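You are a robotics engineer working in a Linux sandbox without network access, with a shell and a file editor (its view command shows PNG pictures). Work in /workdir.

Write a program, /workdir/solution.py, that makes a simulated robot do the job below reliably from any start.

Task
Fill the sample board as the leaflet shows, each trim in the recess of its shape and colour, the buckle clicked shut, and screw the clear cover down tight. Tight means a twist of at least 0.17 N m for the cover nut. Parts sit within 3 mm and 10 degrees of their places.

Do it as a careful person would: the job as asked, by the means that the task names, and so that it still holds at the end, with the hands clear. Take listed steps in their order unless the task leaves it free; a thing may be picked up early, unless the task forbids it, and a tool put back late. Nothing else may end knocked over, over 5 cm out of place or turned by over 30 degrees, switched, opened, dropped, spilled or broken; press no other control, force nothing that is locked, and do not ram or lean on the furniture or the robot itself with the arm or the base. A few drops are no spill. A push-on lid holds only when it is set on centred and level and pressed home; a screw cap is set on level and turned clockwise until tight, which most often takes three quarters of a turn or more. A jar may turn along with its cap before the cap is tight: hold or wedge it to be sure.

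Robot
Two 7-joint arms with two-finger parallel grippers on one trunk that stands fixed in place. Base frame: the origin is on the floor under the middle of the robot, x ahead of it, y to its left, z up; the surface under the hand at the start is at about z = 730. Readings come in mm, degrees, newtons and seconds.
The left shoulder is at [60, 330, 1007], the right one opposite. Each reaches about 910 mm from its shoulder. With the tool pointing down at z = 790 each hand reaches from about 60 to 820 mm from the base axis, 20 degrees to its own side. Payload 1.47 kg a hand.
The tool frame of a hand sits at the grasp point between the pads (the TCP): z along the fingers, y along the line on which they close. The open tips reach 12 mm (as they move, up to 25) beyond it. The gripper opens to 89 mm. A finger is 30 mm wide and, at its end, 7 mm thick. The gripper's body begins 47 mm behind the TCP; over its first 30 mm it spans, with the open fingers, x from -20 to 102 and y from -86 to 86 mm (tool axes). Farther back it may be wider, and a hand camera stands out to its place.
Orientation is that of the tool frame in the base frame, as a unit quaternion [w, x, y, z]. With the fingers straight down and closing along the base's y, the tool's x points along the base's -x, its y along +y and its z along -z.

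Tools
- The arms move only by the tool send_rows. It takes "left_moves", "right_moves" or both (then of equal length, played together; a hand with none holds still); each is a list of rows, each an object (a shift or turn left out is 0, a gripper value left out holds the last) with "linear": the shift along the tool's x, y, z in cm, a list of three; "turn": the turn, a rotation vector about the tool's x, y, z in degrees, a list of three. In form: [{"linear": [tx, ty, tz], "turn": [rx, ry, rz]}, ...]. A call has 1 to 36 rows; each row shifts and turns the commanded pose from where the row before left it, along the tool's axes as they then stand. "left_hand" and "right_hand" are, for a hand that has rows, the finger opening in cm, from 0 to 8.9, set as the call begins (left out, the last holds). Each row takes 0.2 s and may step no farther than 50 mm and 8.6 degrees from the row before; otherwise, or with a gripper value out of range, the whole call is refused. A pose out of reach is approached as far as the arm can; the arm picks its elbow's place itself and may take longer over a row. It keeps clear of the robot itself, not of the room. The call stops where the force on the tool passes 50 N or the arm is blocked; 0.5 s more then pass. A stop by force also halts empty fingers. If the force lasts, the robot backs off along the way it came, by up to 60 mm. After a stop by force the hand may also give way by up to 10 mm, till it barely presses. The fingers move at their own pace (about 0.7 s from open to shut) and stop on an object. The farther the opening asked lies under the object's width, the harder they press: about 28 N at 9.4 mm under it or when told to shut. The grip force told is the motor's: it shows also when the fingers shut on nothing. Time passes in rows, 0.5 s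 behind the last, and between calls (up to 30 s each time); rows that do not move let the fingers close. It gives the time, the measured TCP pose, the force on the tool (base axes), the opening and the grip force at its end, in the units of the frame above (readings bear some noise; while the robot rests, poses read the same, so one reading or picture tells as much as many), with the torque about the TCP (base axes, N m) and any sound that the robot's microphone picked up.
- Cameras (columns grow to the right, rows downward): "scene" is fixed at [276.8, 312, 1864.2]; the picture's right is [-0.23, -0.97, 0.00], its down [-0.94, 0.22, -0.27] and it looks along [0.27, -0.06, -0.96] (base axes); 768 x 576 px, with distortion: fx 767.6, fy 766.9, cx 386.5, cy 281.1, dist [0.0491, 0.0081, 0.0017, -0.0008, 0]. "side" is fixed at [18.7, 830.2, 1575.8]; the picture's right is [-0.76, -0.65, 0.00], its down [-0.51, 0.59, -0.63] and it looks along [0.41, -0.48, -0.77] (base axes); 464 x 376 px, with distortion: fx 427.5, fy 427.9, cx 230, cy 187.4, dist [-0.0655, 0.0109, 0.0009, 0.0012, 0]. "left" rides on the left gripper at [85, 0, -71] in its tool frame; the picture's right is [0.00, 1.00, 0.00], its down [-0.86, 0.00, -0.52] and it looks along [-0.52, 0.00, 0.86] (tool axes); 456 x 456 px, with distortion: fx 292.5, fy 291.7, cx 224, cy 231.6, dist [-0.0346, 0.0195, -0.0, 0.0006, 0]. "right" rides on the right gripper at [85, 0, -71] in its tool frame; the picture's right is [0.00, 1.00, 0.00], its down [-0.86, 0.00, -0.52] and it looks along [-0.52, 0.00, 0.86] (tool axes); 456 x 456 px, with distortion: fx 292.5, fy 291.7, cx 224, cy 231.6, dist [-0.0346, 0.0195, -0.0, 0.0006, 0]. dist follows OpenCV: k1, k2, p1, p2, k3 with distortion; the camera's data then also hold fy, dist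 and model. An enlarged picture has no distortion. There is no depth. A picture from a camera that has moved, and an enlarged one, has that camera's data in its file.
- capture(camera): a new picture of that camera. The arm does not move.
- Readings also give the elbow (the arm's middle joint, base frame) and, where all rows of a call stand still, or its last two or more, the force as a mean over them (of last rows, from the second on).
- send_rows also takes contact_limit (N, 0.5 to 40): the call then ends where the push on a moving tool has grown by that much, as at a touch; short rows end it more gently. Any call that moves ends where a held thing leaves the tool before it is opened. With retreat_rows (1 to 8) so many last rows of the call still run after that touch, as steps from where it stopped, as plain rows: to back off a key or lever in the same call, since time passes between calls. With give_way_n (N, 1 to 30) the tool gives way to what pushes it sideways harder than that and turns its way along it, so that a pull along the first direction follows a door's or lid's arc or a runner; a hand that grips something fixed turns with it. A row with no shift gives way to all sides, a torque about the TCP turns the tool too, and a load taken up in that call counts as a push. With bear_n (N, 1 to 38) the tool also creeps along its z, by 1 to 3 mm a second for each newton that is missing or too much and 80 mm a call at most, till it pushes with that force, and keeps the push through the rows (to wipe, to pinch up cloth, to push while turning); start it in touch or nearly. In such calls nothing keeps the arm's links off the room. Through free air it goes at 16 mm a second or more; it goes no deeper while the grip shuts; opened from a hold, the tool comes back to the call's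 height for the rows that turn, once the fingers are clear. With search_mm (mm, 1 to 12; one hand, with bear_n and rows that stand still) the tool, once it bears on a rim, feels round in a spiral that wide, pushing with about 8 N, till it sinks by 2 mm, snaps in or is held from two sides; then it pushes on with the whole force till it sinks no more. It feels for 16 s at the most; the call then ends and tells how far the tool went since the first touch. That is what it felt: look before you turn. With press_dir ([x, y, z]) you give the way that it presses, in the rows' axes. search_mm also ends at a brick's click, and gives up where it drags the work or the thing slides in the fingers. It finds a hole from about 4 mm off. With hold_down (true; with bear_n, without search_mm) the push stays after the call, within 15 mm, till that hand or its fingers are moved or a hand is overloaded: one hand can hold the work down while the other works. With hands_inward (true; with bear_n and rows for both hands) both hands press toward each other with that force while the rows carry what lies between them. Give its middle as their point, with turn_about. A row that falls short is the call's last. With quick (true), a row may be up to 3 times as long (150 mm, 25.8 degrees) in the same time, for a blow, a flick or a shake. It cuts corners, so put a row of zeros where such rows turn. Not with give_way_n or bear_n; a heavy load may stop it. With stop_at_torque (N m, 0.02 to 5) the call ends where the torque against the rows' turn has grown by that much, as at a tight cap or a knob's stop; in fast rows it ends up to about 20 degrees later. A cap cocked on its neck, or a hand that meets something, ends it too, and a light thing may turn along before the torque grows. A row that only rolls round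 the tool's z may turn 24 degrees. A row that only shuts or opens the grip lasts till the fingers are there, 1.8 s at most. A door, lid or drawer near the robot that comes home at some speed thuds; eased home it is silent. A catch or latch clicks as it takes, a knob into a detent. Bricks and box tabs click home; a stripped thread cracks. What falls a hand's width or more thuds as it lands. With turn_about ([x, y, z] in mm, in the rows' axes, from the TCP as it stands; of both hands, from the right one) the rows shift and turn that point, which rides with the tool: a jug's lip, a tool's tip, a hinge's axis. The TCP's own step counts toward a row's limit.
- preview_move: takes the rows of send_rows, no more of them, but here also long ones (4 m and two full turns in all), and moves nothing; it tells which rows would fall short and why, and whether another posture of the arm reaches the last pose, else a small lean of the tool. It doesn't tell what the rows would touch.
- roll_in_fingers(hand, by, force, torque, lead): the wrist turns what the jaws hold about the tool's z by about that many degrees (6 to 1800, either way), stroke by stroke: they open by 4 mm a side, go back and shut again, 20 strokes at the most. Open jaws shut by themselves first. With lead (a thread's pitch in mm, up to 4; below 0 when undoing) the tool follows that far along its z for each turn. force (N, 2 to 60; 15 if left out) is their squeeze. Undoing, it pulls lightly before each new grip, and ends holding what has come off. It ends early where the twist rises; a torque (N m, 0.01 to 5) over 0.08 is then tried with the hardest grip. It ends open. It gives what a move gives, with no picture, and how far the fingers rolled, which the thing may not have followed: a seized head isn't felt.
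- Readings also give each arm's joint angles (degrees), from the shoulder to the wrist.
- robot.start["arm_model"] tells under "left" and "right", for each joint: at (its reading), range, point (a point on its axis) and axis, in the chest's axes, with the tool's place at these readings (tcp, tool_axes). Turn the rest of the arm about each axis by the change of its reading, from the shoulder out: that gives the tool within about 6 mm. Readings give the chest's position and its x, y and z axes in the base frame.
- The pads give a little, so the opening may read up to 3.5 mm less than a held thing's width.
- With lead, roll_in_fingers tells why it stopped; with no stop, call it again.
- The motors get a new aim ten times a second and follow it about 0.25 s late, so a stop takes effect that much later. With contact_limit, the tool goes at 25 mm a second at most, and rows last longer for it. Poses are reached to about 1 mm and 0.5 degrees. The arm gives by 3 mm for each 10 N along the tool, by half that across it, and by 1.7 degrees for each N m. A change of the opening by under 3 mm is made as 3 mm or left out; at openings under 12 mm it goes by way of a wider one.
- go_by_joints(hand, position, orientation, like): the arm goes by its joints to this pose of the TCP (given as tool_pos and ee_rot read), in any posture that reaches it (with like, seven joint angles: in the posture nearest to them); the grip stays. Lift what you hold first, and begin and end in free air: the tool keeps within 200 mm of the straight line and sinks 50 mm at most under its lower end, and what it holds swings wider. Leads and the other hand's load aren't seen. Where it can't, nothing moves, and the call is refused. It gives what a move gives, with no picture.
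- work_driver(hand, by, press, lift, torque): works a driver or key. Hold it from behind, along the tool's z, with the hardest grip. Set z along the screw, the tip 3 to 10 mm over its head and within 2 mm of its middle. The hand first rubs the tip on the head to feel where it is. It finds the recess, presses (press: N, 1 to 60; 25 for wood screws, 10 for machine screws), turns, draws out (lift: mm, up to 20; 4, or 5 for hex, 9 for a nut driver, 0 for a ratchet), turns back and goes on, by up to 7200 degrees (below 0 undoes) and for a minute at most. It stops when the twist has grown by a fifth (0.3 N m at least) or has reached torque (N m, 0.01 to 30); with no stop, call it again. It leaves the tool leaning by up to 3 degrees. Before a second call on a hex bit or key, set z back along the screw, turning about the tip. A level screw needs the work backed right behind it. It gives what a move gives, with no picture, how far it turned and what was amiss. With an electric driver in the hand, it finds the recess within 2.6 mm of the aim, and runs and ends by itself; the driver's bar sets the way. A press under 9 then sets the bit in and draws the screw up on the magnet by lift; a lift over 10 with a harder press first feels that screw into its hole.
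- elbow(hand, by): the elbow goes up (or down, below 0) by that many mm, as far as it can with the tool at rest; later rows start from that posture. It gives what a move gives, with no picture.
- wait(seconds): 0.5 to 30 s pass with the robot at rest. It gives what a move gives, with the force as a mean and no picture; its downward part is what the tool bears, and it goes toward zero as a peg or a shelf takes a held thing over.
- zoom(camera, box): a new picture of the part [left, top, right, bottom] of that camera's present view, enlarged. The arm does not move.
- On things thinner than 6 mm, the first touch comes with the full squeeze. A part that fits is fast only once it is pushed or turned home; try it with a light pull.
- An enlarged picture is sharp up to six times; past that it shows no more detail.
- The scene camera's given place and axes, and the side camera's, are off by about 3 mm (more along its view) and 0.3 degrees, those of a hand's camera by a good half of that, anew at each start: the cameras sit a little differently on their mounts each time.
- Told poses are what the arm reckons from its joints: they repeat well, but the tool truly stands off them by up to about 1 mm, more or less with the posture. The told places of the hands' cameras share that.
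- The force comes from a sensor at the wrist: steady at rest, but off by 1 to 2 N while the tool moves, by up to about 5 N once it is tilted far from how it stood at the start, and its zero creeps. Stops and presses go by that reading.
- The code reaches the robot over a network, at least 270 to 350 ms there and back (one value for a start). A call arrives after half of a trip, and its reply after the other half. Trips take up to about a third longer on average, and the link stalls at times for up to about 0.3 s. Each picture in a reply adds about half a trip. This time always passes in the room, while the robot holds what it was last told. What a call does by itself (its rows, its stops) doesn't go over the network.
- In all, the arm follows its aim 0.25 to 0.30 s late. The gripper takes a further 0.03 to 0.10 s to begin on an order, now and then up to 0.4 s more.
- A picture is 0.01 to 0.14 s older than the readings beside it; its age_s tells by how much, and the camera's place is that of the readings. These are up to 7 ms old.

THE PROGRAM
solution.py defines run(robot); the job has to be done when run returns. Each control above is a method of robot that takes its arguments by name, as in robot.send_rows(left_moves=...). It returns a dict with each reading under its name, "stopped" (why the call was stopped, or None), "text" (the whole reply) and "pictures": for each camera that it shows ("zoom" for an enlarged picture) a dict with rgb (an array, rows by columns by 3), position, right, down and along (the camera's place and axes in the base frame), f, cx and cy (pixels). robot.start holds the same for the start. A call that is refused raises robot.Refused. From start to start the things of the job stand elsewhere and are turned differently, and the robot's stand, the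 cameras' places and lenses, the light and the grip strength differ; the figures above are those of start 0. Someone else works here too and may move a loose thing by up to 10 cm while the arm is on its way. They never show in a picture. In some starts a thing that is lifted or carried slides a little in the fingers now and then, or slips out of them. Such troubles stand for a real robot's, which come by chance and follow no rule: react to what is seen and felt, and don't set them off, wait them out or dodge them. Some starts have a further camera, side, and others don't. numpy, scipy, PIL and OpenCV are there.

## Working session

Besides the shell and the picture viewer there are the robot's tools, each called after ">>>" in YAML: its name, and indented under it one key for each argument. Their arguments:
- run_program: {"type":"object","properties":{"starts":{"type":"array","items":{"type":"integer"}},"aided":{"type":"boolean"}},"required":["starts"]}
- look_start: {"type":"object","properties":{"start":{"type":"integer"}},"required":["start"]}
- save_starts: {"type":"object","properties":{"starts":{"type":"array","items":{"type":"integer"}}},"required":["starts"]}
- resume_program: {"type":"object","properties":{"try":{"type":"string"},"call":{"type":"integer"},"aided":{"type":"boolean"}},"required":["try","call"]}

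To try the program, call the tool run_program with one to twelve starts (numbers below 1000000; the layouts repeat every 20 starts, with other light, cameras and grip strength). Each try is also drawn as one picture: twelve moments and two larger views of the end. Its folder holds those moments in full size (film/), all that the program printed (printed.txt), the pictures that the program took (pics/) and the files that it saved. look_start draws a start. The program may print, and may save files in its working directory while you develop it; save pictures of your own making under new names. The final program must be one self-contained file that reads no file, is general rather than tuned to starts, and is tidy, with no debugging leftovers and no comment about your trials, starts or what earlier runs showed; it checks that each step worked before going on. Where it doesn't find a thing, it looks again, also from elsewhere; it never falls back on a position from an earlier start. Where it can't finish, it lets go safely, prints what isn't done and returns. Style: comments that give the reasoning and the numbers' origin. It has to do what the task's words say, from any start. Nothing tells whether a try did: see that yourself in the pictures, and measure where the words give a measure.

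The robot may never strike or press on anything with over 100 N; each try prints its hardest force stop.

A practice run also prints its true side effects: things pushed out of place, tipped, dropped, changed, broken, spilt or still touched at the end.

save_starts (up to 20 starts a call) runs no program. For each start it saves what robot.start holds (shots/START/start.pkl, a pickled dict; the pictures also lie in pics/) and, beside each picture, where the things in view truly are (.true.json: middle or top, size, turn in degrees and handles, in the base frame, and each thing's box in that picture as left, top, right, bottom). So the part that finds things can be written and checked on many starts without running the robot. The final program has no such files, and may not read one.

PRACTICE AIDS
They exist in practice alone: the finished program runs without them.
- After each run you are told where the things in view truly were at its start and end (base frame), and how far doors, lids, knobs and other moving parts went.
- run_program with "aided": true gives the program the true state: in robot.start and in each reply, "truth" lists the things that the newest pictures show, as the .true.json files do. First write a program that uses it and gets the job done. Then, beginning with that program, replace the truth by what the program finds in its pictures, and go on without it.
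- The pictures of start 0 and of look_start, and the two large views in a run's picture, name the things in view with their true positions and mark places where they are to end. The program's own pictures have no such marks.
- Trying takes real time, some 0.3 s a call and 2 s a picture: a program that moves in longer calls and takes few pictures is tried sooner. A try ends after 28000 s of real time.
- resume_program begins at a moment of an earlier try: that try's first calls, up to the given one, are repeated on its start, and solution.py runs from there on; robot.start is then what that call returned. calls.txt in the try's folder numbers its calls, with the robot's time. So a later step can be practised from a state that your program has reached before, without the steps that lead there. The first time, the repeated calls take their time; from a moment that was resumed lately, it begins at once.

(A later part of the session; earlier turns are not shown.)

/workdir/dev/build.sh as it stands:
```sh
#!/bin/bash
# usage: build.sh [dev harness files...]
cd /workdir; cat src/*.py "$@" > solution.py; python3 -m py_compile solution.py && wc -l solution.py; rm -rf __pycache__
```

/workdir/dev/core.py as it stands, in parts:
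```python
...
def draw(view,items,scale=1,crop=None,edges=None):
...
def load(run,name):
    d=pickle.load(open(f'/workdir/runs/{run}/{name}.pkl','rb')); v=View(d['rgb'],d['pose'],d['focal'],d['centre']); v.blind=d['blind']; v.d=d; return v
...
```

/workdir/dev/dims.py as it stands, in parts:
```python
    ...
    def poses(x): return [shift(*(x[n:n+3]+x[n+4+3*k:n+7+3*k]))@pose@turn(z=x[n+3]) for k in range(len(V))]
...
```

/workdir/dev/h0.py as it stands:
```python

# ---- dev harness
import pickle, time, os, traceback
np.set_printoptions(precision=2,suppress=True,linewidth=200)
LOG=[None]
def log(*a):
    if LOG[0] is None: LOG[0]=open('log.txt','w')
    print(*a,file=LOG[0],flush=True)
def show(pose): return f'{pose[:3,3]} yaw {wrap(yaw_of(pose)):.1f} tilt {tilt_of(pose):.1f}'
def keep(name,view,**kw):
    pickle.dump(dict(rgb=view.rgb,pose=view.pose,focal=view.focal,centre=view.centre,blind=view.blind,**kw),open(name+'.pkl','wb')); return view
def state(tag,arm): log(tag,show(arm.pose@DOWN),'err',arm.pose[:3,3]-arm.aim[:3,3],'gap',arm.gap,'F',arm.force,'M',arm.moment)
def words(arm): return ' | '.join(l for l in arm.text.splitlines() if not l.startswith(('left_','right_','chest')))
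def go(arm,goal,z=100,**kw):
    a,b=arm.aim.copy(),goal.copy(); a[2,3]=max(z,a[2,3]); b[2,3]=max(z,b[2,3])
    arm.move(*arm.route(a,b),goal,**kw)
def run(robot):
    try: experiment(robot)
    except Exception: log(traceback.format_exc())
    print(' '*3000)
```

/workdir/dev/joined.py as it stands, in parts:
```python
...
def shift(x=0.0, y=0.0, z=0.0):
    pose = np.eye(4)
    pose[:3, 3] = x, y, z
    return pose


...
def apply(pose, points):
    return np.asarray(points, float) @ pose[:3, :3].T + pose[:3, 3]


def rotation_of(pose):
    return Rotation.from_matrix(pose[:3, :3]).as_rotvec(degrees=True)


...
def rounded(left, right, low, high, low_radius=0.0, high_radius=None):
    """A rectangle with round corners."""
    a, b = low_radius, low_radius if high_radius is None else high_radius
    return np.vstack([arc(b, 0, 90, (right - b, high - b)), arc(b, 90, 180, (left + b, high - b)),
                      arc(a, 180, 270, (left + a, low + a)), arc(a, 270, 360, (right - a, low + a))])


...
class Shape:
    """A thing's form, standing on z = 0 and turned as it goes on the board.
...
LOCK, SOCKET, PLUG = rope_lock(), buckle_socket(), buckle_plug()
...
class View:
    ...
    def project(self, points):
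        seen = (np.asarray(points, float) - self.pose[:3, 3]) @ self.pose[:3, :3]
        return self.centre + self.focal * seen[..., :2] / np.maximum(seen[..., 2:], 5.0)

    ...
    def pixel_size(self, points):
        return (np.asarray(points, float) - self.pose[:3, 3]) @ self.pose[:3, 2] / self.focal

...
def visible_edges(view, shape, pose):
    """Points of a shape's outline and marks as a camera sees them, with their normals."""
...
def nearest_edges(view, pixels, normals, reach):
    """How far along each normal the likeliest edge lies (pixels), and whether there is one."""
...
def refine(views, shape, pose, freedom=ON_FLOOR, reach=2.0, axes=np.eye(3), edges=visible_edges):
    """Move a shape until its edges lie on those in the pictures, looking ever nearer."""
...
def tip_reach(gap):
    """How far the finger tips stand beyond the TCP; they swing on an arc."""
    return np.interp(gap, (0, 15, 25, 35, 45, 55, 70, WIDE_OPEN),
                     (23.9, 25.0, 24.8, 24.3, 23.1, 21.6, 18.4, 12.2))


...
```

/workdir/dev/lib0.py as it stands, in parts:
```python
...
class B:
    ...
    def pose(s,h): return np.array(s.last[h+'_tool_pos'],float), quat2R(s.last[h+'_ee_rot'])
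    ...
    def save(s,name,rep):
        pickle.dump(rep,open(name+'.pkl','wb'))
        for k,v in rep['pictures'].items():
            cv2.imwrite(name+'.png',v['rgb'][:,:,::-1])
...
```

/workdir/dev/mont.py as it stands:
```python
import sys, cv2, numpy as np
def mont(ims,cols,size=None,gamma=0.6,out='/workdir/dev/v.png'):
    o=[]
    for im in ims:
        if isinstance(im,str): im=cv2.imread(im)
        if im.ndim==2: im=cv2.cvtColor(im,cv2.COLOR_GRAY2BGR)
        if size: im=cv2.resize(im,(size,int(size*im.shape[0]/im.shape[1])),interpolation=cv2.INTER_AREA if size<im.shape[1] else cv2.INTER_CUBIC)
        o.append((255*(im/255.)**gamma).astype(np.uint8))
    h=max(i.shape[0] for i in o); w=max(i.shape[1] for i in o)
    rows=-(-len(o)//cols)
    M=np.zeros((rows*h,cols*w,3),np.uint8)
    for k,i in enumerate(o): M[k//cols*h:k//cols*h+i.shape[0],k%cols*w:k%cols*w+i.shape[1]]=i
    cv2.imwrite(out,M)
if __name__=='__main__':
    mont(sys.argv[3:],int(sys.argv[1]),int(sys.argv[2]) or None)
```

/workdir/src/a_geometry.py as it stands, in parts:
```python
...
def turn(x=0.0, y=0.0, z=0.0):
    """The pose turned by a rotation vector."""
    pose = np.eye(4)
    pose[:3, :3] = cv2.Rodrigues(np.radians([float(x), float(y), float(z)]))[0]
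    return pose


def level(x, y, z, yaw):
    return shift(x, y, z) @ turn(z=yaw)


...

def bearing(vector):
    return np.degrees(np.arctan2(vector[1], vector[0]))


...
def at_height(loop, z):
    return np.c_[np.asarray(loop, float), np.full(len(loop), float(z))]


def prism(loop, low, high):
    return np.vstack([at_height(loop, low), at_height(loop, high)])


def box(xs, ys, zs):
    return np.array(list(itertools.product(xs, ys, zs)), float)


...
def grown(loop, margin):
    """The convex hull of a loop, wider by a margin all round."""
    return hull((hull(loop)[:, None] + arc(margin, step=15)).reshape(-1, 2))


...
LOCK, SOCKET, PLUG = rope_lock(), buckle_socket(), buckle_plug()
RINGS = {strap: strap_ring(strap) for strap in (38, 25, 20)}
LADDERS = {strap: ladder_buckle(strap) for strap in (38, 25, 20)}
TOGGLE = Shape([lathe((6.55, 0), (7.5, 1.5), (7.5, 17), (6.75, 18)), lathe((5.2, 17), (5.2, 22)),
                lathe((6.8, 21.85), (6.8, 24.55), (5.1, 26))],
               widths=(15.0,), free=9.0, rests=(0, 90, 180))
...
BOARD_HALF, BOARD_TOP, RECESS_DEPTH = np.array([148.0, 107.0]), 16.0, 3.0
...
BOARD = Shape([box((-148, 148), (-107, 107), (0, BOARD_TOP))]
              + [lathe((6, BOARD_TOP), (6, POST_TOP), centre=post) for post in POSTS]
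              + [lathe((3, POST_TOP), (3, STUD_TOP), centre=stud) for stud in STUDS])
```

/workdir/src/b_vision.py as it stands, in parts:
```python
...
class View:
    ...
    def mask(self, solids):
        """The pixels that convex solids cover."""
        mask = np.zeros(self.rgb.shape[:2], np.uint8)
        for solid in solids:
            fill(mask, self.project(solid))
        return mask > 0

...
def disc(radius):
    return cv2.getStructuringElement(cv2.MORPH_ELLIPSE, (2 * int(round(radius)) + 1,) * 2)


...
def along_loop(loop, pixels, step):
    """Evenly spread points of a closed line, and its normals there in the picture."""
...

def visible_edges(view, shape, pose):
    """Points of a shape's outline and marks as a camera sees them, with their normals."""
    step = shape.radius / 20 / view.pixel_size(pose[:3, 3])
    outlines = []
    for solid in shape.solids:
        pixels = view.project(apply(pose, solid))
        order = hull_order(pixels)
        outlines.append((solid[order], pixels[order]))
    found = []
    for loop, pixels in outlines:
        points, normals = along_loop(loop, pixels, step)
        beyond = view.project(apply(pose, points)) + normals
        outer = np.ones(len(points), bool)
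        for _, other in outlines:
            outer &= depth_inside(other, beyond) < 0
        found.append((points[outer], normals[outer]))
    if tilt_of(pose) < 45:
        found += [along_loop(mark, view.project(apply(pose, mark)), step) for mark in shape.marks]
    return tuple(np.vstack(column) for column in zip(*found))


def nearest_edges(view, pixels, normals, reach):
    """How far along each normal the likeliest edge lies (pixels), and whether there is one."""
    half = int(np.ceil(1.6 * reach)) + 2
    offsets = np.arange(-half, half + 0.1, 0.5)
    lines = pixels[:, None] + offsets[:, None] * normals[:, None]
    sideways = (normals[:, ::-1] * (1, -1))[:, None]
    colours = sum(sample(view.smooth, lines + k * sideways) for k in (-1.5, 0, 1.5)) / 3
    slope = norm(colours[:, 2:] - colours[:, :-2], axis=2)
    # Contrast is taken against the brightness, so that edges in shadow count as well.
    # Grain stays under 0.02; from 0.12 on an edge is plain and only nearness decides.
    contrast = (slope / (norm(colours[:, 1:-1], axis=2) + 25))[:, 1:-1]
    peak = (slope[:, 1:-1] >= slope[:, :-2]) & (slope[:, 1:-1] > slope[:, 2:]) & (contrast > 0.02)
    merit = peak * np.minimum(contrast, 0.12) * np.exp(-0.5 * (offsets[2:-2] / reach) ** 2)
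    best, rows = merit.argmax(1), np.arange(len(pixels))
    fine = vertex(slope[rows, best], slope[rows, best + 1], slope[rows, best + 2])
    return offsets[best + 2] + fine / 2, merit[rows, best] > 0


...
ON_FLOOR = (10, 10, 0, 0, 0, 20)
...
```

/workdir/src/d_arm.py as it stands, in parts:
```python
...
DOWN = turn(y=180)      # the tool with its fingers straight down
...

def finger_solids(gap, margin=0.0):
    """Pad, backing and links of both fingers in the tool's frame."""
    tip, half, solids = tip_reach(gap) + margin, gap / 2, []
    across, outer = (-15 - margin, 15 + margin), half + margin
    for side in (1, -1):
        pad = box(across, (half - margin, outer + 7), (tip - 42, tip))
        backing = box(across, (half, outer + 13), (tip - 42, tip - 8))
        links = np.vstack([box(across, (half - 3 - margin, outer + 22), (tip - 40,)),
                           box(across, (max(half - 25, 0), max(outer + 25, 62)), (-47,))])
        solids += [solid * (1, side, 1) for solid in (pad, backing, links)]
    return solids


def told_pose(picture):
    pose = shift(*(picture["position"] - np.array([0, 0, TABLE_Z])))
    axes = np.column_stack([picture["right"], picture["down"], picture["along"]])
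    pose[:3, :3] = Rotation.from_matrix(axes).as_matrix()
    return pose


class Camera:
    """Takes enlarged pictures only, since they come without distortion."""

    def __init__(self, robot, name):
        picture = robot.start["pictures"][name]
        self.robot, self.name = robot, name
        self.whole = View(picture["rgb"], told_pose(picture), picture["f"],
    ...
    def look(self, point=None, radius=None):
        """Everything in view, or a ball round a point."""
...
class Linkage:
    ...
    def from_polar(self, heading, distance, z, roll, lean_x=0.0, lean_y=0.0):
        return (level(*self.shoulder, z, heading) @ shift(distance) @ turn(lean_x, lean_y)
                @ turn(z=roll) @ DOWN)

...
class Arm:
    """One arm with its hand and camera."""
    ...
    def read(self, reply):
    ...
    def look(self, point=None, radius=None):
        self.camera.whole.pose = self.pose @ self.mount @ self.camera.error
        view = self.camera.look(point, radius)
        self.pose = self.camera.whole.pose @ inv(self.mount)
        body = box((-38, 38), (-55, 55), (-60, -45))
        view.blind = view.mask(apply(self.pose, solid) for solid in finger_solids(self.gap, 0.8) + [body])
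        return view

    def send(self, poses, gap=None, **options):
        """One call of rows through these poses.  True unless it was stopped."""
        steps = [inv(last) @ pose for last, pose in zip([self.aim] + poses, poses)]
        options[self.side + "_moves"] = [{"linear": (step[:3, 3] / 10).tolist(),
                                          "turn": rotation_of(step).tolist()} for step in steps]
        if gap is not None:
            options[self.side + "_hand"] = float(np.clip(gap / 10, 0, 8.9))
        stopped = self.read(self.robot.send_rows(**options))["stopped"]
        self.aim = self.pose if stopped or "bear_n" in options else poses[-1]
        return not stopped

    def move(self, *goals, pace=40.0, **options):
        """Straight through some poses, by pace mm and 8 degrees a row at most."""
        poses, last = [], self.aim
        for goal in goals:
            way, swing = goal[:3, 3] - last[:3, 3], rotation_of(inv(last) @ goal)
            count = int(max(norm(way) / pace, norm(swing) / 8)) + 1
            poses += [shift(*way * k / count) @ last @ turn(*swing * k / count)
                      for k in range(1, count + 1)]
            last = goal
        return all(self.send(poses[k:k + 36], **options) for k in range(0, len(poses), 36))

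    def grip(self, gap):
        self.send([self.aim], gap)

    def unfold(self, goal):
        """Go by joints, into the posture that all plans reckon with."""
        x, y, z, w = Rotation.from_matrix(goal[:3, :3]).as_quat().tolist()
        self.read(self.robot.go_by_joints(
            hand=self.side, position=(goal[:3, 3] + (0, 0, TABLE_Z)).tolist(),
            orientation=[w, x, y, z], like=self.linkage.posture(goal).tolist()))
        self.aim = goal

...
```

View /workdir/dev/v.png

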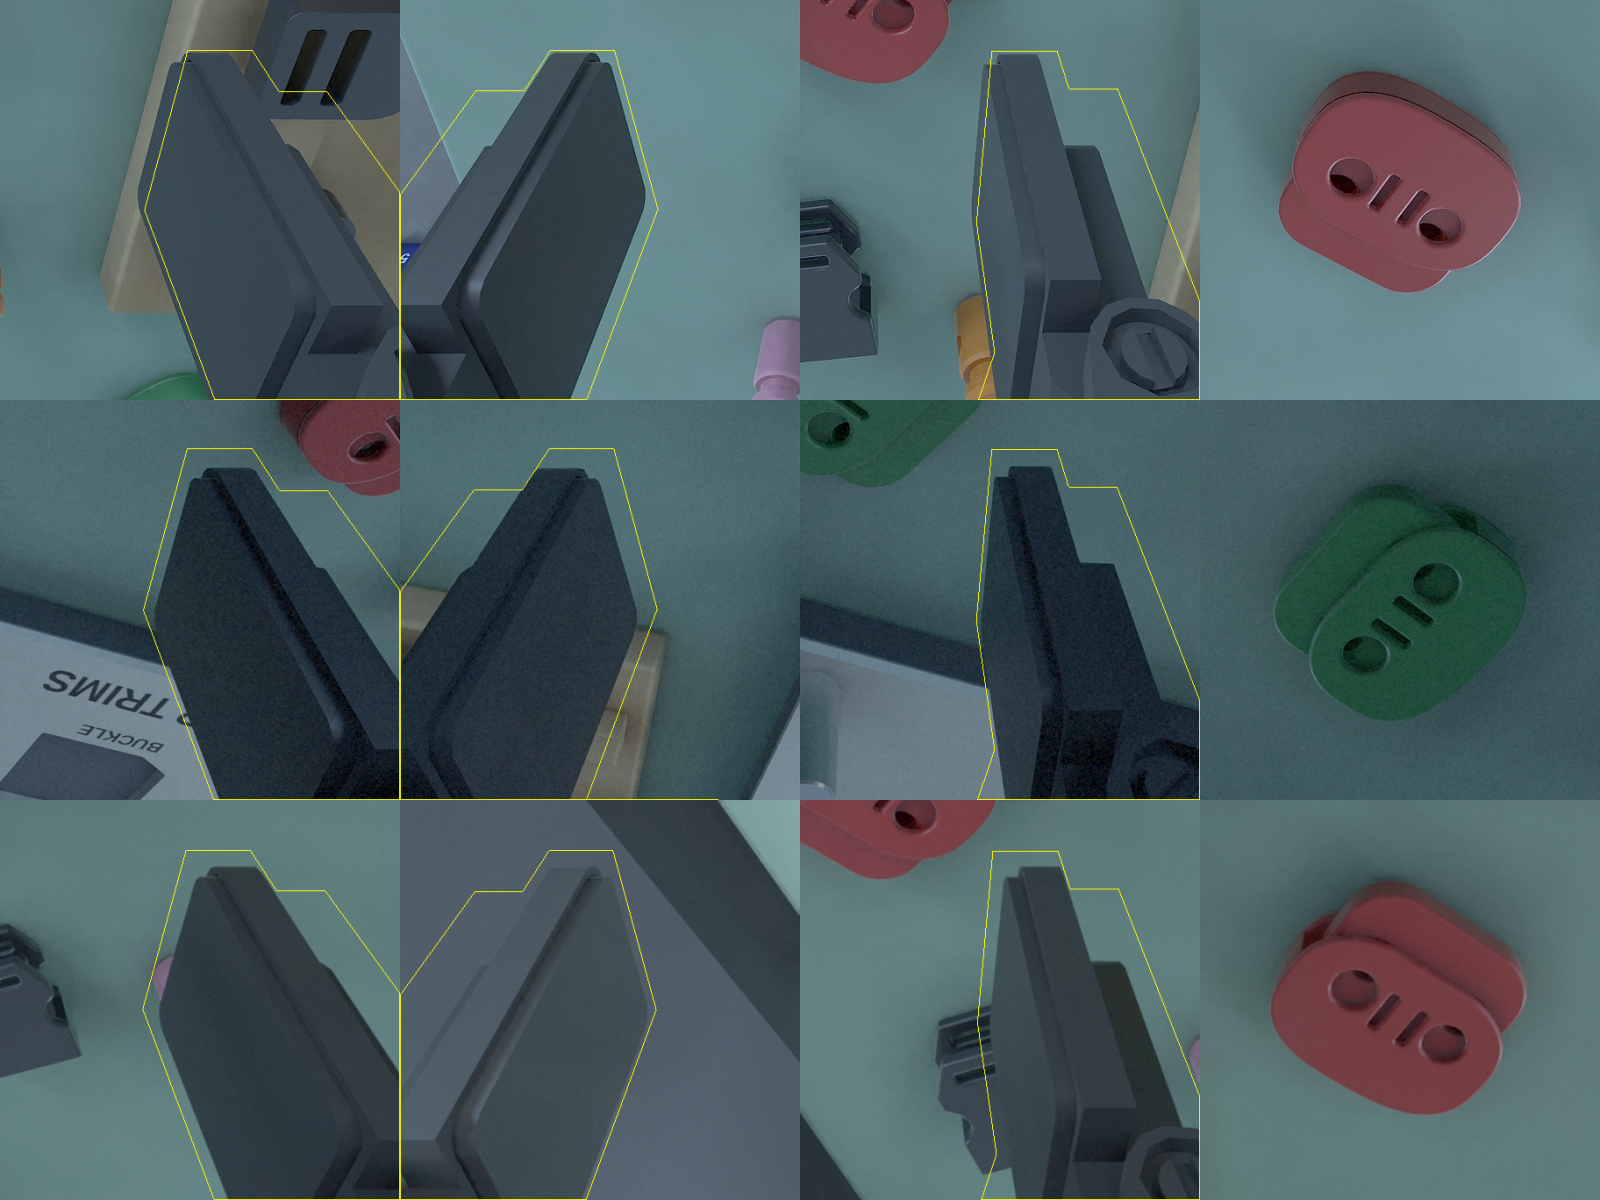

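```bash
cd /workdir/dev; cat > fing.py <<'E'
from core import *
from scipy.spatial import cKDTree
def fingers(gap,y0=0.,y1=1.9,y2=6.4,w0=14.3,w1=15.,t0=-.7,r=4.,f=.7):
    solids=[]
    for side in (1,-1):
        def slab(y,w,t,r):
            loop=rounded(-w,w,t-38,t,r); return np.c_[loop[:,0],np.full(len(loop),side*(gap/2+y)),loop[:,1]]
        solids+=[np.vstack([slab(y0,w0-f,t0-f,r-f),slab(y0+f,w0,t0,r),slab(y1+.3,w0,t0,r)]),np.vstack([slab(y1,w1,0,r),slab(y2,w1,0,r)])]
    s=Shape(solids); s.radius=15; return s
def tips(view,shape,pose):
    p,n=visible_edges(view,shape,pose); k=p[:,2]>-15; return p[k],n[k]
RUNS=[(f'007_start{k}',s) for k in (0,2,8) for s in ('left','right')]
def views(r,s,g):
    V=[load(r,f'{s}_tip{g}_{k}') for k in (1,-1)]
    for v in V: v.pose=inv(v.d['tool'])@v.pose; v.blind[:]=False
    return V
if __name__=='__main__':
  p=np.array([0,1.9,6.4,14.3,15,-.7,4,.7]); p0=p.copy(); D=[]
  for r,s in RUNS:
    off=None
    for g in (89,60,35):
        V=views(r,s,g); gap=V[0].d['gap']; sh=fingers(gap,*p)
        st=[shift(0,0,tip_reach(gap))@shift(*V[0].pose[:3,:3]@d) for d in itertools.product((-2,0,2),(-2,0,2),(-4,4))] if off is None else [shift(0,0,tip_reach(gap))@shift(*off)]
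        f=max((refine(V,sh,P,(5,5,5,0,0,0),1.5,edges=tips) for P in st),key=lambda f:f.support)
        off=f.pose[:3,3]-(0,0,tip_reach(gap)); print(r,s,gap,off,round(f.support,2)); D.append((V,gap,off))
  x=np.r_[p,[0,0],np.array([d[2] for d in D[::3]]).ravel()]
  def P(x,k): return shift(*x[10+k//3*3:13+k//3*3])@shift(z=tip_reach(D[k][1])+(x[7+k%3] if k%3 else 0))
  for rnd in range(3):
    T=[]
    for k,(V,gap,_) in enumerate(D):
        sh=fingers(gap,*x[:8]); Q=refine(V,sh,P(x,k),(1,1,1,0,0,0),.8,edges=tips).pose
        for v in V:
            q,nr=tips(v,sh,Q); px=v.project(apply(Q,q)); o,f=nearest_edges(v,px,nr,4); T.append((k,v,(px+o[:,None]*nr)[f]))
    def fun(x):
        e=[]
        for k,v,t in T:
            sh=fingers(D[k][1],*x[:8]); sh.radius=6; q,nr=visible_edges(v,sh,P(x,k)); px=v.project(apply(P(x,k),q)); d,i=cKDTree(px).query(t); e.append(((t-px[i])*nr[i]).sum(1)*v.pixel_size(P(x,k)[:3,3]))
        e=np.concatenate(e)/.1; fun.e=e
        return np.r_[np.sign(e)*np.sqrt(np.log1p(e**2))*.5,(x[:8]-p0)/1,(x[4]-15)*10]
    x=least_squares(fun,x,lambda x:np.array([(fun(x+d)-fun(x-d))/.04 for d in np.eye(len(x))*.02]).T,max_nfev=4).x
    fun(x); print(x[:10],(abs(fun.e)<2).mean())
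  print(x[10:].reshape(-1,3)); np.save('fing.npy',x)
E
time python3 fing.py
```

```text
007_start0 left 88.7 [-2.49 -1.5   4.55] 0.64
007_start0 left 60.0 [-0.8  -1.5   5.31] 0.52
007_start0 left 34.8 [-0.32 -1.48  4.38] 0.59
007_start0 right 88.7 [-0.93  0.54 -1.33] 0.77
007_start0 right 60.0 [ 0.8   0.57 -0.54] 0.62
007_start0 right 34.8 [ 1.16  0.57 -1.32] 0.74
007_start2 left 88.8 [-1.27  0.72  0.4 ] 0.64
007_start2 left 60.0 [0.49 0.69 1.05] 0.52
007_start2 left 34.7 [ 1.19  0.7  -0.13] 0.57
007_start2 right 88.8 [-1.05 -0.72 -0.71] 0.85
007_start2 right 60.0 [ 0.8  -0.74 -0.02] 0.71
007_start2 right 34.7 [ 1.45 -0.74 -1.16] 0.79
007_start8 left 88.8 [-1.41  0.59  0.42] 0.65
007_start8 left 60.0 [0.45 0.63 1.09] 0.5
007_start8 left 34.8 [0.94 0.6  0.04] 0.54
007_start8 right 88.8 [-0.8   1.13  0.49] 0.53
007_start8 right 60.0 [-1.07  1.13  1.13] 0.49
007_start8 right 34.8 [-0.96  1.09  0.32] 0.66
[ 0.13  2.03  6.64 14.36 14.99 -0.77  3.99  0.46  0.86  0.2 ] 0.7166947723440135
[ 0.2   1.87  6.91 14.63 14.95 -0.81  3.68  0.14  1.    0.46] 0.638095238095238
[ 0.16  2.13  7.34 15.02 15.18 -1.51  3.88  0.05  0.87  0.34] 0.7884280237016382
[[-1.55 -1.49  5.05]
 [ 0.09  0.57 -0.82]
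 [-0.23  0.73  0.81]
 [-0.51 -0.73 -0.29]
 [-0.38  0.61  0.87]
 [-2.1   1.07  1.  ]]
real	2m4.392s
user	1m58.269s
sys	0m0.164s
```

```bash
cd /workdir/dev; cat > fing2.py <<'E'
from fing import *
ims=[]
for r,s in RUNS:
    A=[];b=[];Y=[]
    for k in range(4):
        v=load(r,f'{s}_lock{k}'); f=max((refine([v],LOCK,shift(*d)@v.d['L'],(10,10,10,0,0,10),2) for d in itertools.product((-3,0,3),(-3,0,3),(0,))),key=lambda f:f.support)
        R=v.d['tool'][:3,:3]; A.append(np.c_[R,np.eye(3)[:,:2]]); b.append(f.pose[:3,3]); Y.append(f.support)
    A=np.vstack(A); b=np.concatenate(b); x=np.linalg.lstsq(A,b,rcond=None)[0]
    V=views(r,s,89); gap=88.7; sh=fingers(gap,.1,2,6.7,14.4,15,-.75,4,.45)
    st=[shift(0,0,tip_reach(gap))@shift(*V[0].pose[:3,:3]@d) for d in itertools.product((-2,0,2),(-2,0,2),(-4,4))]
    f=max((refine(V,sh,P,(5,5,5,0,0,0),1.5,edges=tips) for P in st),key=lambda f:f.support)
    f=refine(V,sh,f.pose,(5,5,5,0,0,1),.6,axes=V[0].pose[:3,:3],edges=tips)
    off=f.pose[:3,3]-(0,0,tip_reach(gap))
    print(r,s,'lock:',x[:3],'at',x[3:]-v.d['L'][:2,3],'res',abs(A@x-b).max().round(2),'| fing',off,rotation_of(f.pose),round(f.support,2),'diff',off-x[:3])
    ims+=[draw(u,[(sh,f.pose)],edges=tips,crop=(apply(f.pose,(0,sg*46,-5)),17,500)) for u,sg in zip(V,(1,-1))]
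mont(ims[:2]+ims[6:8],4,None,1)
E
time python3 fing2.py
```

```text
007_start0 left lock: [-2.23 -1.58  6.4 ] at [-0.48 -0.53] res 0.51 | fing [-0.39 -1.52  4.46] [-0.02 -0.    0.03] 0.68 diff [ 1.84  0.06 -1.95]
007_start0 right lock: [-0.41  0.56 -0.83] at [0.26 0.24] res 0.13 | fing [ 1.35  0.54 -1.4 ] [-0.01 -0.    0.01] 0.78 diff [ 1.75 -0.02 -0.56]
007_start2 left lock: [-0.74  0.75  0.33] at [ 0.09 -0.01] res 0.22 | fing [1.05 0.73 0.21] [ 0.07  0.   -0.12] 0.66 diff [ 1.79 -0.02 -0.12]
007_start2 right lock: [-0.85 -0.62  0.47] at [-0.15  0.2 ] res 0.35 | fing [-0.76 -0.71 -0.82] [ 0.03  0.   -0.04] 0.85 diff [ 0.09 -0.09 -1.29]
007_start8 left lock: [-1.19  0.7   1.43] at [ 0.32 -0.65] res 0.28 | fing [0.89 0.6  0.24] [-0.01 -0.    0.02] 0.67 diff [ 2.09 -0.1  -1.19]
007_start8 right lock: [-2.97  1.37  1.95] at [-0.77 -0.38] res 0.68 | fing [-0.82  1.05  0.36] [-0.18  0.    0.31] 0.67 diff [ 2.14 -0.33 -1.59]
real	0m15.436s
user	0m10.860s
sys	0m0.159s
```

View /workdir/dev/v.png

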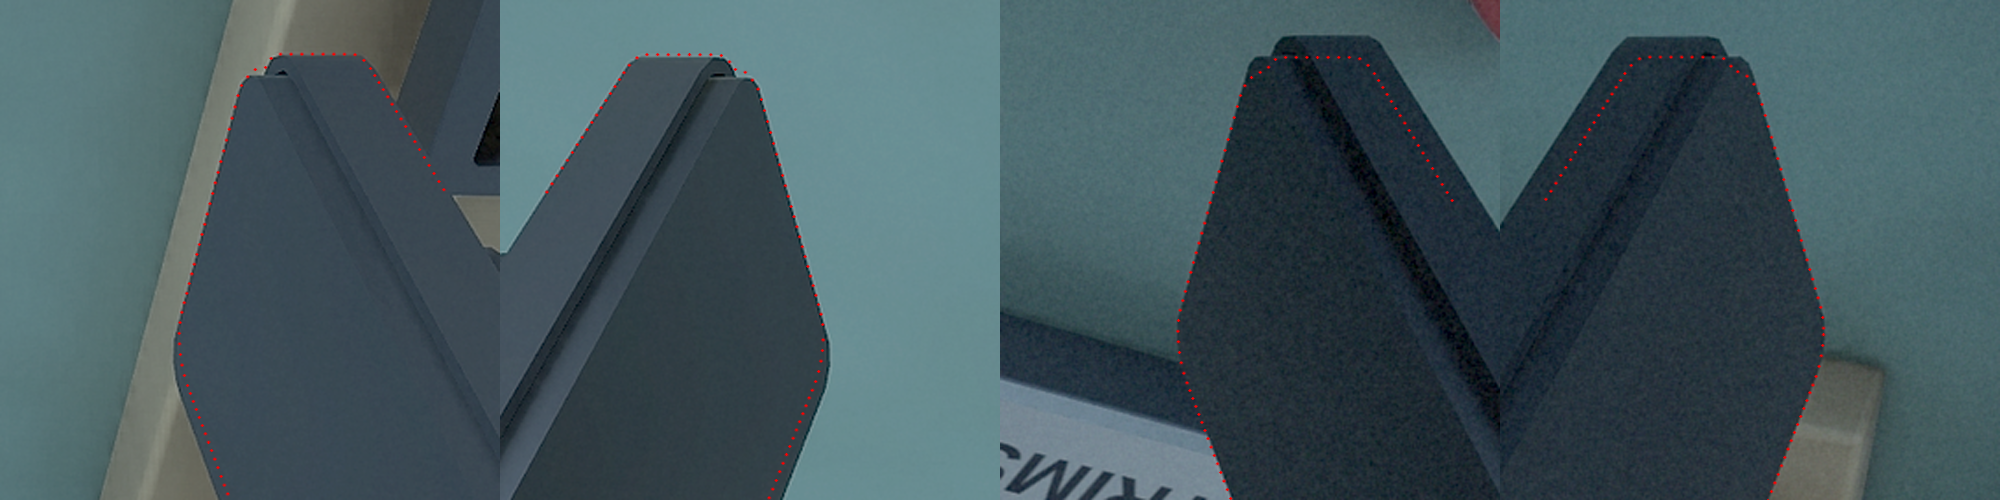

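```bash
cd /workdir/dev; cat > fing3.py <<'E'
from fing import *
L=np.array([[-2.23,-1.58,6.4],[-.41,.56,-.83],[-.74,.75,.33],[-.85,-.62,.47],[-1.19,.7,1.43],[-2.97,1.37,1.95]])
O=np.array([[-2.2,-1.52,5.8],[-.5,.54,-.1],[-.8,.73,1.5],[-.6,-.71,.5],[-1,.6,1.5],[-2.7,1.05,1.7]])
p0=np.array([0,2,6.9,15,16,-1.5,4,.5]); x=np.r_[p0,O.ravel()]
D=[views(r,s,89) for r,s in RUNS]
P=lambda x,k: shift(*x[8+3*k:11+3*k])@shift(z=12.2)
for rnd in range(4):
    T=[]; sh=fingers(88.7,*x[:8])
    for k,V in enumerate(D):
        f=refine(V,sh,P(x,k),(.3,.3,.3,0,0,0),1.,edges=tips); Q=f.pose
        for v in V:
            q,nr=tips(v,sh,Q); px=v.project(apply(Q,q)); o,f=nearest_edges(v,px,nr,6 if rnd<2 else 3); T.append((k,v,(px+o[:,None]*nr)[f]))
    def fun(x):
        e=[]; sh=fingers(88.7,*x[:8]); sh.radius=6
        for k,v,t in T:
            q,nr=visible_edges(v,sh,P(x,k)); px=v.project(apply(P(x,k),q)); d,i=cKDTree(px).query(t); e.append(((t-px[i])*nr[i]).sum(1)*v.pixel_size(P(x,k)[:3,3]))
        e=np.concatenate(e)/.1; fun.e=e
        return np.r_[np.sign(e)*np.sqrt(np.log1p(e**2))*.5,(x[:8]-p0)/1,((x[8:].reshape(-1,3)-L)/(.2,.2,.6)).ravel()]
    x=least_squares(fun,x,lambda x:np.array([(fun(x+d)-fun(x-d))/.04 for d in np.eye(len(x))*.02]).T,max_nfev=4).x
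    fun(x); print(x[:8],(abs(fun.e)<1.5).mean())
print(x[8:].reshape(-1,3)-L)
sh=fingers(88.7,*x[:8]); ims=[]
for k in (0,3): ims+=[draw(u,[(sh,P(x,k))],edges=tips,crop=(apply(P(x,k),(0,sg*46,-5)),17,400)) for u,sg in zip(D[k],(1,-1))]
mont(ims,4,None,1)
E
time python3 fing3.py
```

```text
[ 0.63  2.64  7.67 15.18 15.79 -1.28  4.04 -0.02] 0.8661971830985915
[ 0.58  2.64  7.71 15.15 15.76 -1.26  3.92  0.07] 0.8754901960784314
[ 0.45  2.6   7.72 15.08 15.7  -1.25  3.77  0.24] 0.8988988988988988
[ 0.44  2.64  7.84 15.   15.54 -1.37  3.56  0.19] 0.9087261785356068
[[-0.04  0.08 -0.83]
 [-0.18 -0.01  0.47]
 [-0.18  0.    0.95]
 [ 0.22 -0.1  -0.31]
 [ 0.08 -0.1  -0.14]
 [ 0.12 -0.44 -0.19]]
real	0m36.028s
user	0m36.267s
sys	0m0.120s
```

View /workdir/dev/v.png

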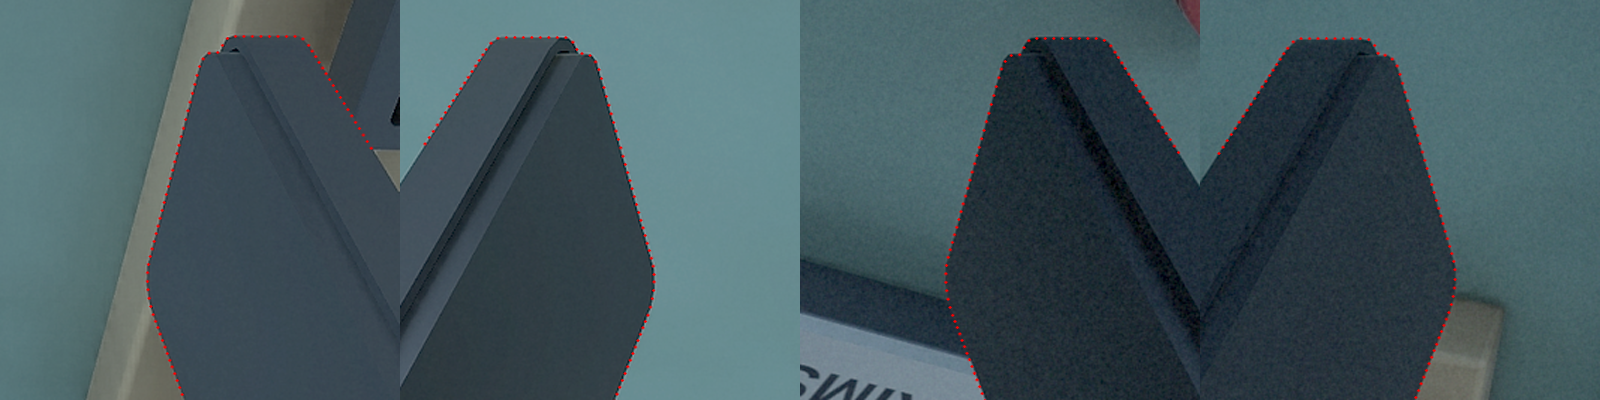

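```bash
cd /workdir; python3 - <<'E'
s=open('src/d_arm.py').read()
a=s.index('def finger_solids'); b=s.index('def told_pose')
s=s[:a]+'''def finger_solids(gap, margin=0.0):
    """Plate, rib and links of both fingers in the tool's frame."""
    tip, inner, outer = tip_reach(gap) + margin, gap / 2 - margin, gap / 2 + margin
    plate = box((-15.5 - margin, 15.5 + margin), (inner, outer + 7.6), (tip - 42, tip))
    rib = box((-8 - margin, 8 + margin), (inner, outer + 13), (tip - 42, tip - 8))
    links = np.vstack([box((-15, 15), (inner - 2, outer + 22), (tip - 40,)),
                       box((-15, 15), (max(inner - 25, 0), max(outer + 25, 62)), (-47,))])
    return [solid * (1, side, 1) for solid in (plate, rib, links) for side in (1, -1)]


def open_finger_tips():
    """The rubber pads and the plates behind them when the hand is wide open."""
    solids = []
    for half, end, faces in ((15.0, 10.8, (44.8, 47.3)), (15.55, 12.2, (47.0, 52.2))):
        solid = prism(rounded(-half, half, -25, end, 3.6), *faces)[:, [0, 2, 1]]
        solids += [solid, solid * (1, -1, 1)]
    return Shape(solids)


def tip_edges(view, shape, pose):
    points, normals = visible_edges(view, shape, pose, spacing=0.7)
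    near_the_end = points[:, 2] > -3    # farther up, the rib and the links break the outline
    return points[near_the_end], normals[near_the_end]


'''+s[b:]
s=s.replace('''    def send(self, poses''','''    def calibrate(self):
        """Find how the camera sits on its mount from how it sees the open fingers."""
        self.camera.error = np.eye(4)
        views = [self.look(apply(self.pose, (0, y, 3)), 27) for y in (45, -45)]
        for view in views:
            view.pose, view.blind = self.mount, np.zeros_like(view.blind)
        tips, axes = open_finger_tips(), self.mount[:3, :3]
        # The told place is off by up to 4 mm across the view and twice that along it.
        guesses = itertools.product((-2.5, 0, 2.5), (-2.5, 0, 2.5), (-4, 0, 4))
        fit = max((refine(views, tips, shift(*axes @ guess), (5, 5, 5, 0, 0, 0), 1.5, axes, tip_edges)
                   for guess in guesses), key=lambda fit: fit.support)
        fit = refine(views, tips, fit.pose, (5, 5, 5, 0, 0, 0.3), 0.5, axes, tip_edges)
        self.camera.error = inv(fit.pose @ self.mount) @ self.mount
        return fit.support

    def send(self, poses''')
s=s.replace('''        self.aim = self.pose if stopped or "bear_n" in options else poses[-1]
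        return not stopped
''','''        if stopped or "bear_n" in options:
            self.aim = self.pose
        else:
            # Reckoning drifts over long ways while the arm dithers by 0.3 mm round its
            # aim, so the reading is trusted the more, the farther the hand has gone.
            trust = min(0.2 + norm(poses[-1][:3, 3] - self.aim[:3, 3]) / 300, 0.7)
            self.aim = between(poses[-1], self.pose, trust)
        return not stopped
''')
s=s.replace('''            way, swing = goal[:3, 3] - last[:3, 3], rotation_of(inv(last) @ goal)
            count = int(max(norm(way) / pace, norm(swing) / 8)) + 1
            poses += [shift(*way * k / count) @ last @ turn(*swing * k / count)
                      for k in range(1, count + 1)]
''','''            change = inv(last) @ goal
            count = int(max(norm(change[:3, 3]) / pace, norm(rotation_of(change)) / 8)) + 1
            poses += [between(last, goal, k / count) for k in range(1, count + 1)]
''')
open('src/d_arm.py','w').write(s)
s=open('src/a_geometry.py').read()
s=s.replace('''def bearing(vector)''','''def between(first, last, share):
    way, swing = last[:3, 3] - first[:3, 3], rotation_of(inv(first) @ last)
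    return shift(*way * share) @ first @ turn(*swing * share)


def bearing(vector)''')
s+='''

Trim = namedtuple("Trim", "name shape colour seat")     # seat: its pose in the board's frame


def trims():
    """What goes into the recesses, in the leaflet's order."""
    floor = BOARD_TOP - RECESS_DEPTH
    for colour, x in (("blue", 100), ("green", 50), ("yellow", 0), ("red", -50), ("white", -100)):
        yield Trim(f"{colour} rope lock", LOCK, colour, shift(x, 73.7, floor))
    for strap, x in ((38, 111), (25, 62), (20, 22)):
        yield Trim(f"{strap} mm strap ring", RINGS[strap], "black", shift(x, 12, floor))
    for strap, x in ((38, -33), (25, -80), (20, -118)):
        yield Trim(f"{strap} mm ladder buckle", LADDERS[strap], "black", shift(x, 12, floor))
    yield Trim("buckle socket", SOCKET, "black", shift(42, -58, floor))
    for colour, x in (("pink", -28), ("purple", -66), ("orange", -104)):
        yield Trim(f"{colour} toggle", TOGGLE, colour, shift(x, -58, floor))


# A recess has its trim's outline with this much play all round.
RIMS = [at_height(grown(apply(trim.seat, trim.shape.points), 0.55 if trim.shape.round else 0.75),
                  BOARD_TOP) for trim in trims()]
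'''
open('src/a_geometry.py','w').write(s)
s=open('src/b_vision.py').read()
s=s.replace('''def visible_edges(view, shape, pose):''','''def visible_edges(view, shape, pose, spacing=None):''').replace('step = shape.radius / 20 / view.pixel_size(pose[:3, 3])','step = (spacing or min(shape.radius / 20, 2.5)) / max(view.pixel_size(pose[:3, 3]), 0.02)')
s=s.replace('''def nearest_edges(''','''def recess_edges(view, _, board):
    """The bounds of the recesses' floors: the rim on the camera's side, the wall's foot opposite."""
    eye, found = apply(inv(board), view.pose[:3, 3]), []
    for rim in RIMS:
        points, outward = along_loop(rim, rim[:, :2], 1.5)
        points[((eye - points)[:, :2] * outward).sum(1) < 0, 2] -= RECESS_DEPTH
        ahead = points + at_height(outward[:, ::-1] * (-0.1, 0.1), 0)
        sides = view.project(apply(board, ahead)) - view.project(apply(board, points))
        found.append((points, sides[:, ::-1] * (1, -1) / (norm(sides, axis=1)[:, None] + 1e-9)))
    return tuple(np.vstack(column) for column in zip(*found))


def nearest_edges(''')
open('src/b_vision.py','w').write(s)
E
cat >> dev/h0.py <<'E'
def best_fit(views,shape,pose,freedom=ON_FLOOR,spread=3,**kw):
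    return max((refine(views,shape,shift(x,y)@pose,freedom,**kw) for x in (0,-spread,spread) for y in (0,-spread,spread)),key=lambda f:f.support)
def pick(arm,shape,pose,flip,floor,name,squeeze=10,dx=0):
    w=shape.widths[0]; G=shift(dx,0,shape.free+tip_reach(w-1))@turn(z=flip)@DOWN
    go(arm,shift(z=45)@pose@G,110,gap=w+12)
    v=keep(name+'_hover',arm.look(apply(pose,shape.middle),shape.radius+10),tool=arm.pose); f=best_fit([v],shape,pose,(10,10,.7,0,0,20)); log('fit',name,show(f.pose),f.support)
    P=f.pose; arm.move(shift(z=15)@P@G); ok=arm.move(P@G,pace=4,contact_limit=6); state(f'down {ok}',arm); before=arm.pose
    arm.grip(max(w-squeeze,0)); state('grip',arm); log(words(arm)); held=inv(arm.pose)@P
    arm.move(shift(z=30)@arm.aim); state('lift',arm)
    return inhand(arm,shape,held,name+'_lift')
def inhand(arm,shape,held,name):
    P=arm.pose@held; v=keep(name,arm.look(apply(P,shape.middle),shape.radius+6),tool=arm.pose,held=held)
    f=refine([v],shape,P,(3,1,.7,1,3,3),1.5,arm.pose[:3,:3]); new=inv(arm.pose)@f.pose
    log('inhand',name,held[:3,3],'->',new[:3,3],rotation_of(new@inv(held)),round(f.support,2)); return new
def track(arm,B,seat,hide,name,rad=50):
    v=arm.look(apply(B@seat,(0,0,3)),rad)
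    for sh,P in hide: v.blind|=cv2.dilate(v.mask(apply(P,s) for s in sh.solids).astype(np.uint8),disc(5))>0
    keep(name,v,tool=arm.pose,B=B); f=refine([v],BOARD,B,(3,3,.5,0,0,.1),1.5,edges=recess_edges); log('track',(f.pose@seat)[:3,3]-(B@seat)[:3,3],show(f.pose),round(f.support,2)); return f.pose
def setup(robot):
    arms={}
    for side,sg in (('left',1),('right',-1)):
        arm=arms[side]=Arm(robot,side); log('cal start',arm.calibrate(),arm.camera.error[:3,3],rotation_of(arm.camera.error))
        arm.unfold(arm.linkage.from_polar(sg*70,330,320,180)); log('cal park',arm.calibrate(),arm.camera.error[:3,3],rotation_of(arm.camera.error))
    return arms
E
cat > dev/e1.py <<'E'
def experiment(robot):
    arm=setup(robot)['left']; B=level(515,300,0,-90)
    go(arm,shift(z=150)@B@turn(z=-90)@DOWN); log('cal board',arm.calibrate(),arm.camera.error[:3,3],rotation_of(arm.camera.error))
    v=keep('board',arm.look()); f=refine([v],BOARD,B,(10,10,3,0,0,5),3,edges=recess_edges); B=f.pose; log('board',show(B),f.support)
    T={t.name:t for t in trims()}
    for name,P,offs in (('white rope lock',level(346,138,0,-75),[(0,0),(.7,0),(1.2,0),(1.8,0),(0,1.2),(0,-1.2),(-1.2,0),(0,0)]),('purple toggle',level(312,226,0,136),[(0,0),(1,0),(1.5,0),(0,1.5),(2.2,0),(0,0)]),('38 mm strap ring',level(573,9,19,-88),[(0,0),(1.2,0),(0,1.2),(0,0)]),('buckle socket',level(396,-77,0,-79),[(0,0),(1.2,0),(0,1.2),(0,0)])):
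        t=T[name]; sh=t.shape; n=name.split()[-1]; log('=====',name)
        held=pick(arm,sh,P,0,0,n)
        go(arm,shift(z=23)@B@t.seat@inv(held),100); state('over',arm)
        held=inhand(arm,sh,held,n+'_over'); B=track(arm,B,t.seat,[(sh,arm.pose@held)],n+'_track')
        for o in offs:
            goal=B@shift(*o)@t.seat@inv(held)
            arm.move(shift(z=6)@goal); ok=arm.move(shift(z=-2)@goal,pace=1,contact_limit=4)
            log(o,ok,'part at',(inv(B@t.seat)@arm.pose@held)[:3,3],'F',arm.force,arm.moment)
            if o==(1.8,0) or (o==(0,1.2) and n=='ring'):
                arm.send([arm.aim]*2,bear_n=6,search_mm=3); log('search',words(arm),'part at',(inv(B@t.seat)@arm.pose@held)[:3,3],'F',arm.force)
        held=inhand(arm,sh,held,n+'_in')
        arm.grip(sh.widths[0]+7); state('open',arm); arm.move(shift(z=40)@arm.aim)
        v=keep(n+'_done',arm.look(apply(B@t.seat,sh.middle),45),B=B); f=refine([v],sh,B@t.seat,(3,3,3,5,5,5)); log('result',show(inv(B@t.seat)@f.pose),f.support)
    pickle.dump(dict(B=B,error=arm.camera.error,aim=arm.aim),open('st.pkl','wb'))
E
dev/build.sh dev/h0.py dev/e1.py
```

```text
702 solution.py
```

>>> run_program:
  starts: [0]
  aided: true

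```text
start 0: the program ran to its end; ended at 203 s after 116 calls; force stops 0; side effects: none; picture: runs/008_start0/film.png
truly, at the start (base frame, mm): sample rope lock middle [346.0, 138.0, 736.0], turned -75.0 degrees; sample rope lock middle [406.0, 9.0, 736.0], turned 149.0 degrees; sample rope lock middle [334.0, 34.0, 736.0], turned -130.0 degrees; sample rope lock middle [524.0, -184.0, 736.0], turned 56.0 degrees; sample rope lock middle [738.0, 49.0, 736.0], turned 119.0 degrees; narrow ladder buckle middle [508.0, -7.0, 753.0], turned -88.0 degrees; medium ladder buckle middle [510.0, -67.0, 753.0], turned -88.0 degrees; wide ladder buckle middle [506.0, 68.0, 753.0], turned -88.0 degrees; narrow strap ring middle [571.0, 79.0, 752.0], turned -88.0 degrees; medium strap ring middle [575.0, -66.0, 752.0], turned -88.0 degrees; wide strap ring middle [573.0, 9.0, 752.0], turned -88.0 degrees; barrel toggle middle [443.0, -93.0, 743.0], turned -92.0 degrees; barrel toggle middle [312.0, 226.0, 743.0], turned 136.0 degrees; barrel toggle middle [367.0, -145.0, 743.0], turned 98.0 degrees; buckle socket middle [396.0, -77.0, 737.0], turned 11.0 degrees; board cover middle [539.0, 604.0, 743.0], turned 3.0 degrees
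truly, at the end (base frame, mm): sample rope lock middle [587.0, 398.0, 749.0], turned -91.0 degrees; sample rope lock middle [406.0, 9.0, 736.0], turned 149.0 degrees; sample rope lock middle [334.0, 34.0, 736.0], turned -130.0 degrees; sample rope lock middle [524.0, -184.0, 736.0], turned 56.0 degrees; sample rope lock middle [738.0, 49.0, 736.0], turned 119.0 degrees; narrow ladder buckle middle [508.0, -7.0, 753.0], turned -88.0 degrees; medium ladder buckle middle [510.0, -67.0, 753.0], turned -88.0 degrees; wide ladder buckle middle [506.0, 68.0, 753.0], turned -88.0 degrees; narrow strap ring middle [571.0, 79.0, 752.0], turned -88.0 degrees; medium strap ring middle [575.0, -66.0, 752.0], turned -88.0 degrees; wide strap ring middle [526.0, 187.0, 748.0], turned -90.0 degrees; barrel toggle middle [443.0, -93.0, 743.0], turned -92.0 degrees; barrel toggle middle [442.0, 359.0, 752.0], turned -70.0 degrees; barrel toggle middle [367.0, -145.0, 743.0], turned 98.0 degrees; buckle socket middle [453.0, 255.0, 752.0], turned 1.0 degrees; board cover middle [539.0, 604.0, 743.0], turned 3.0 degrees
```

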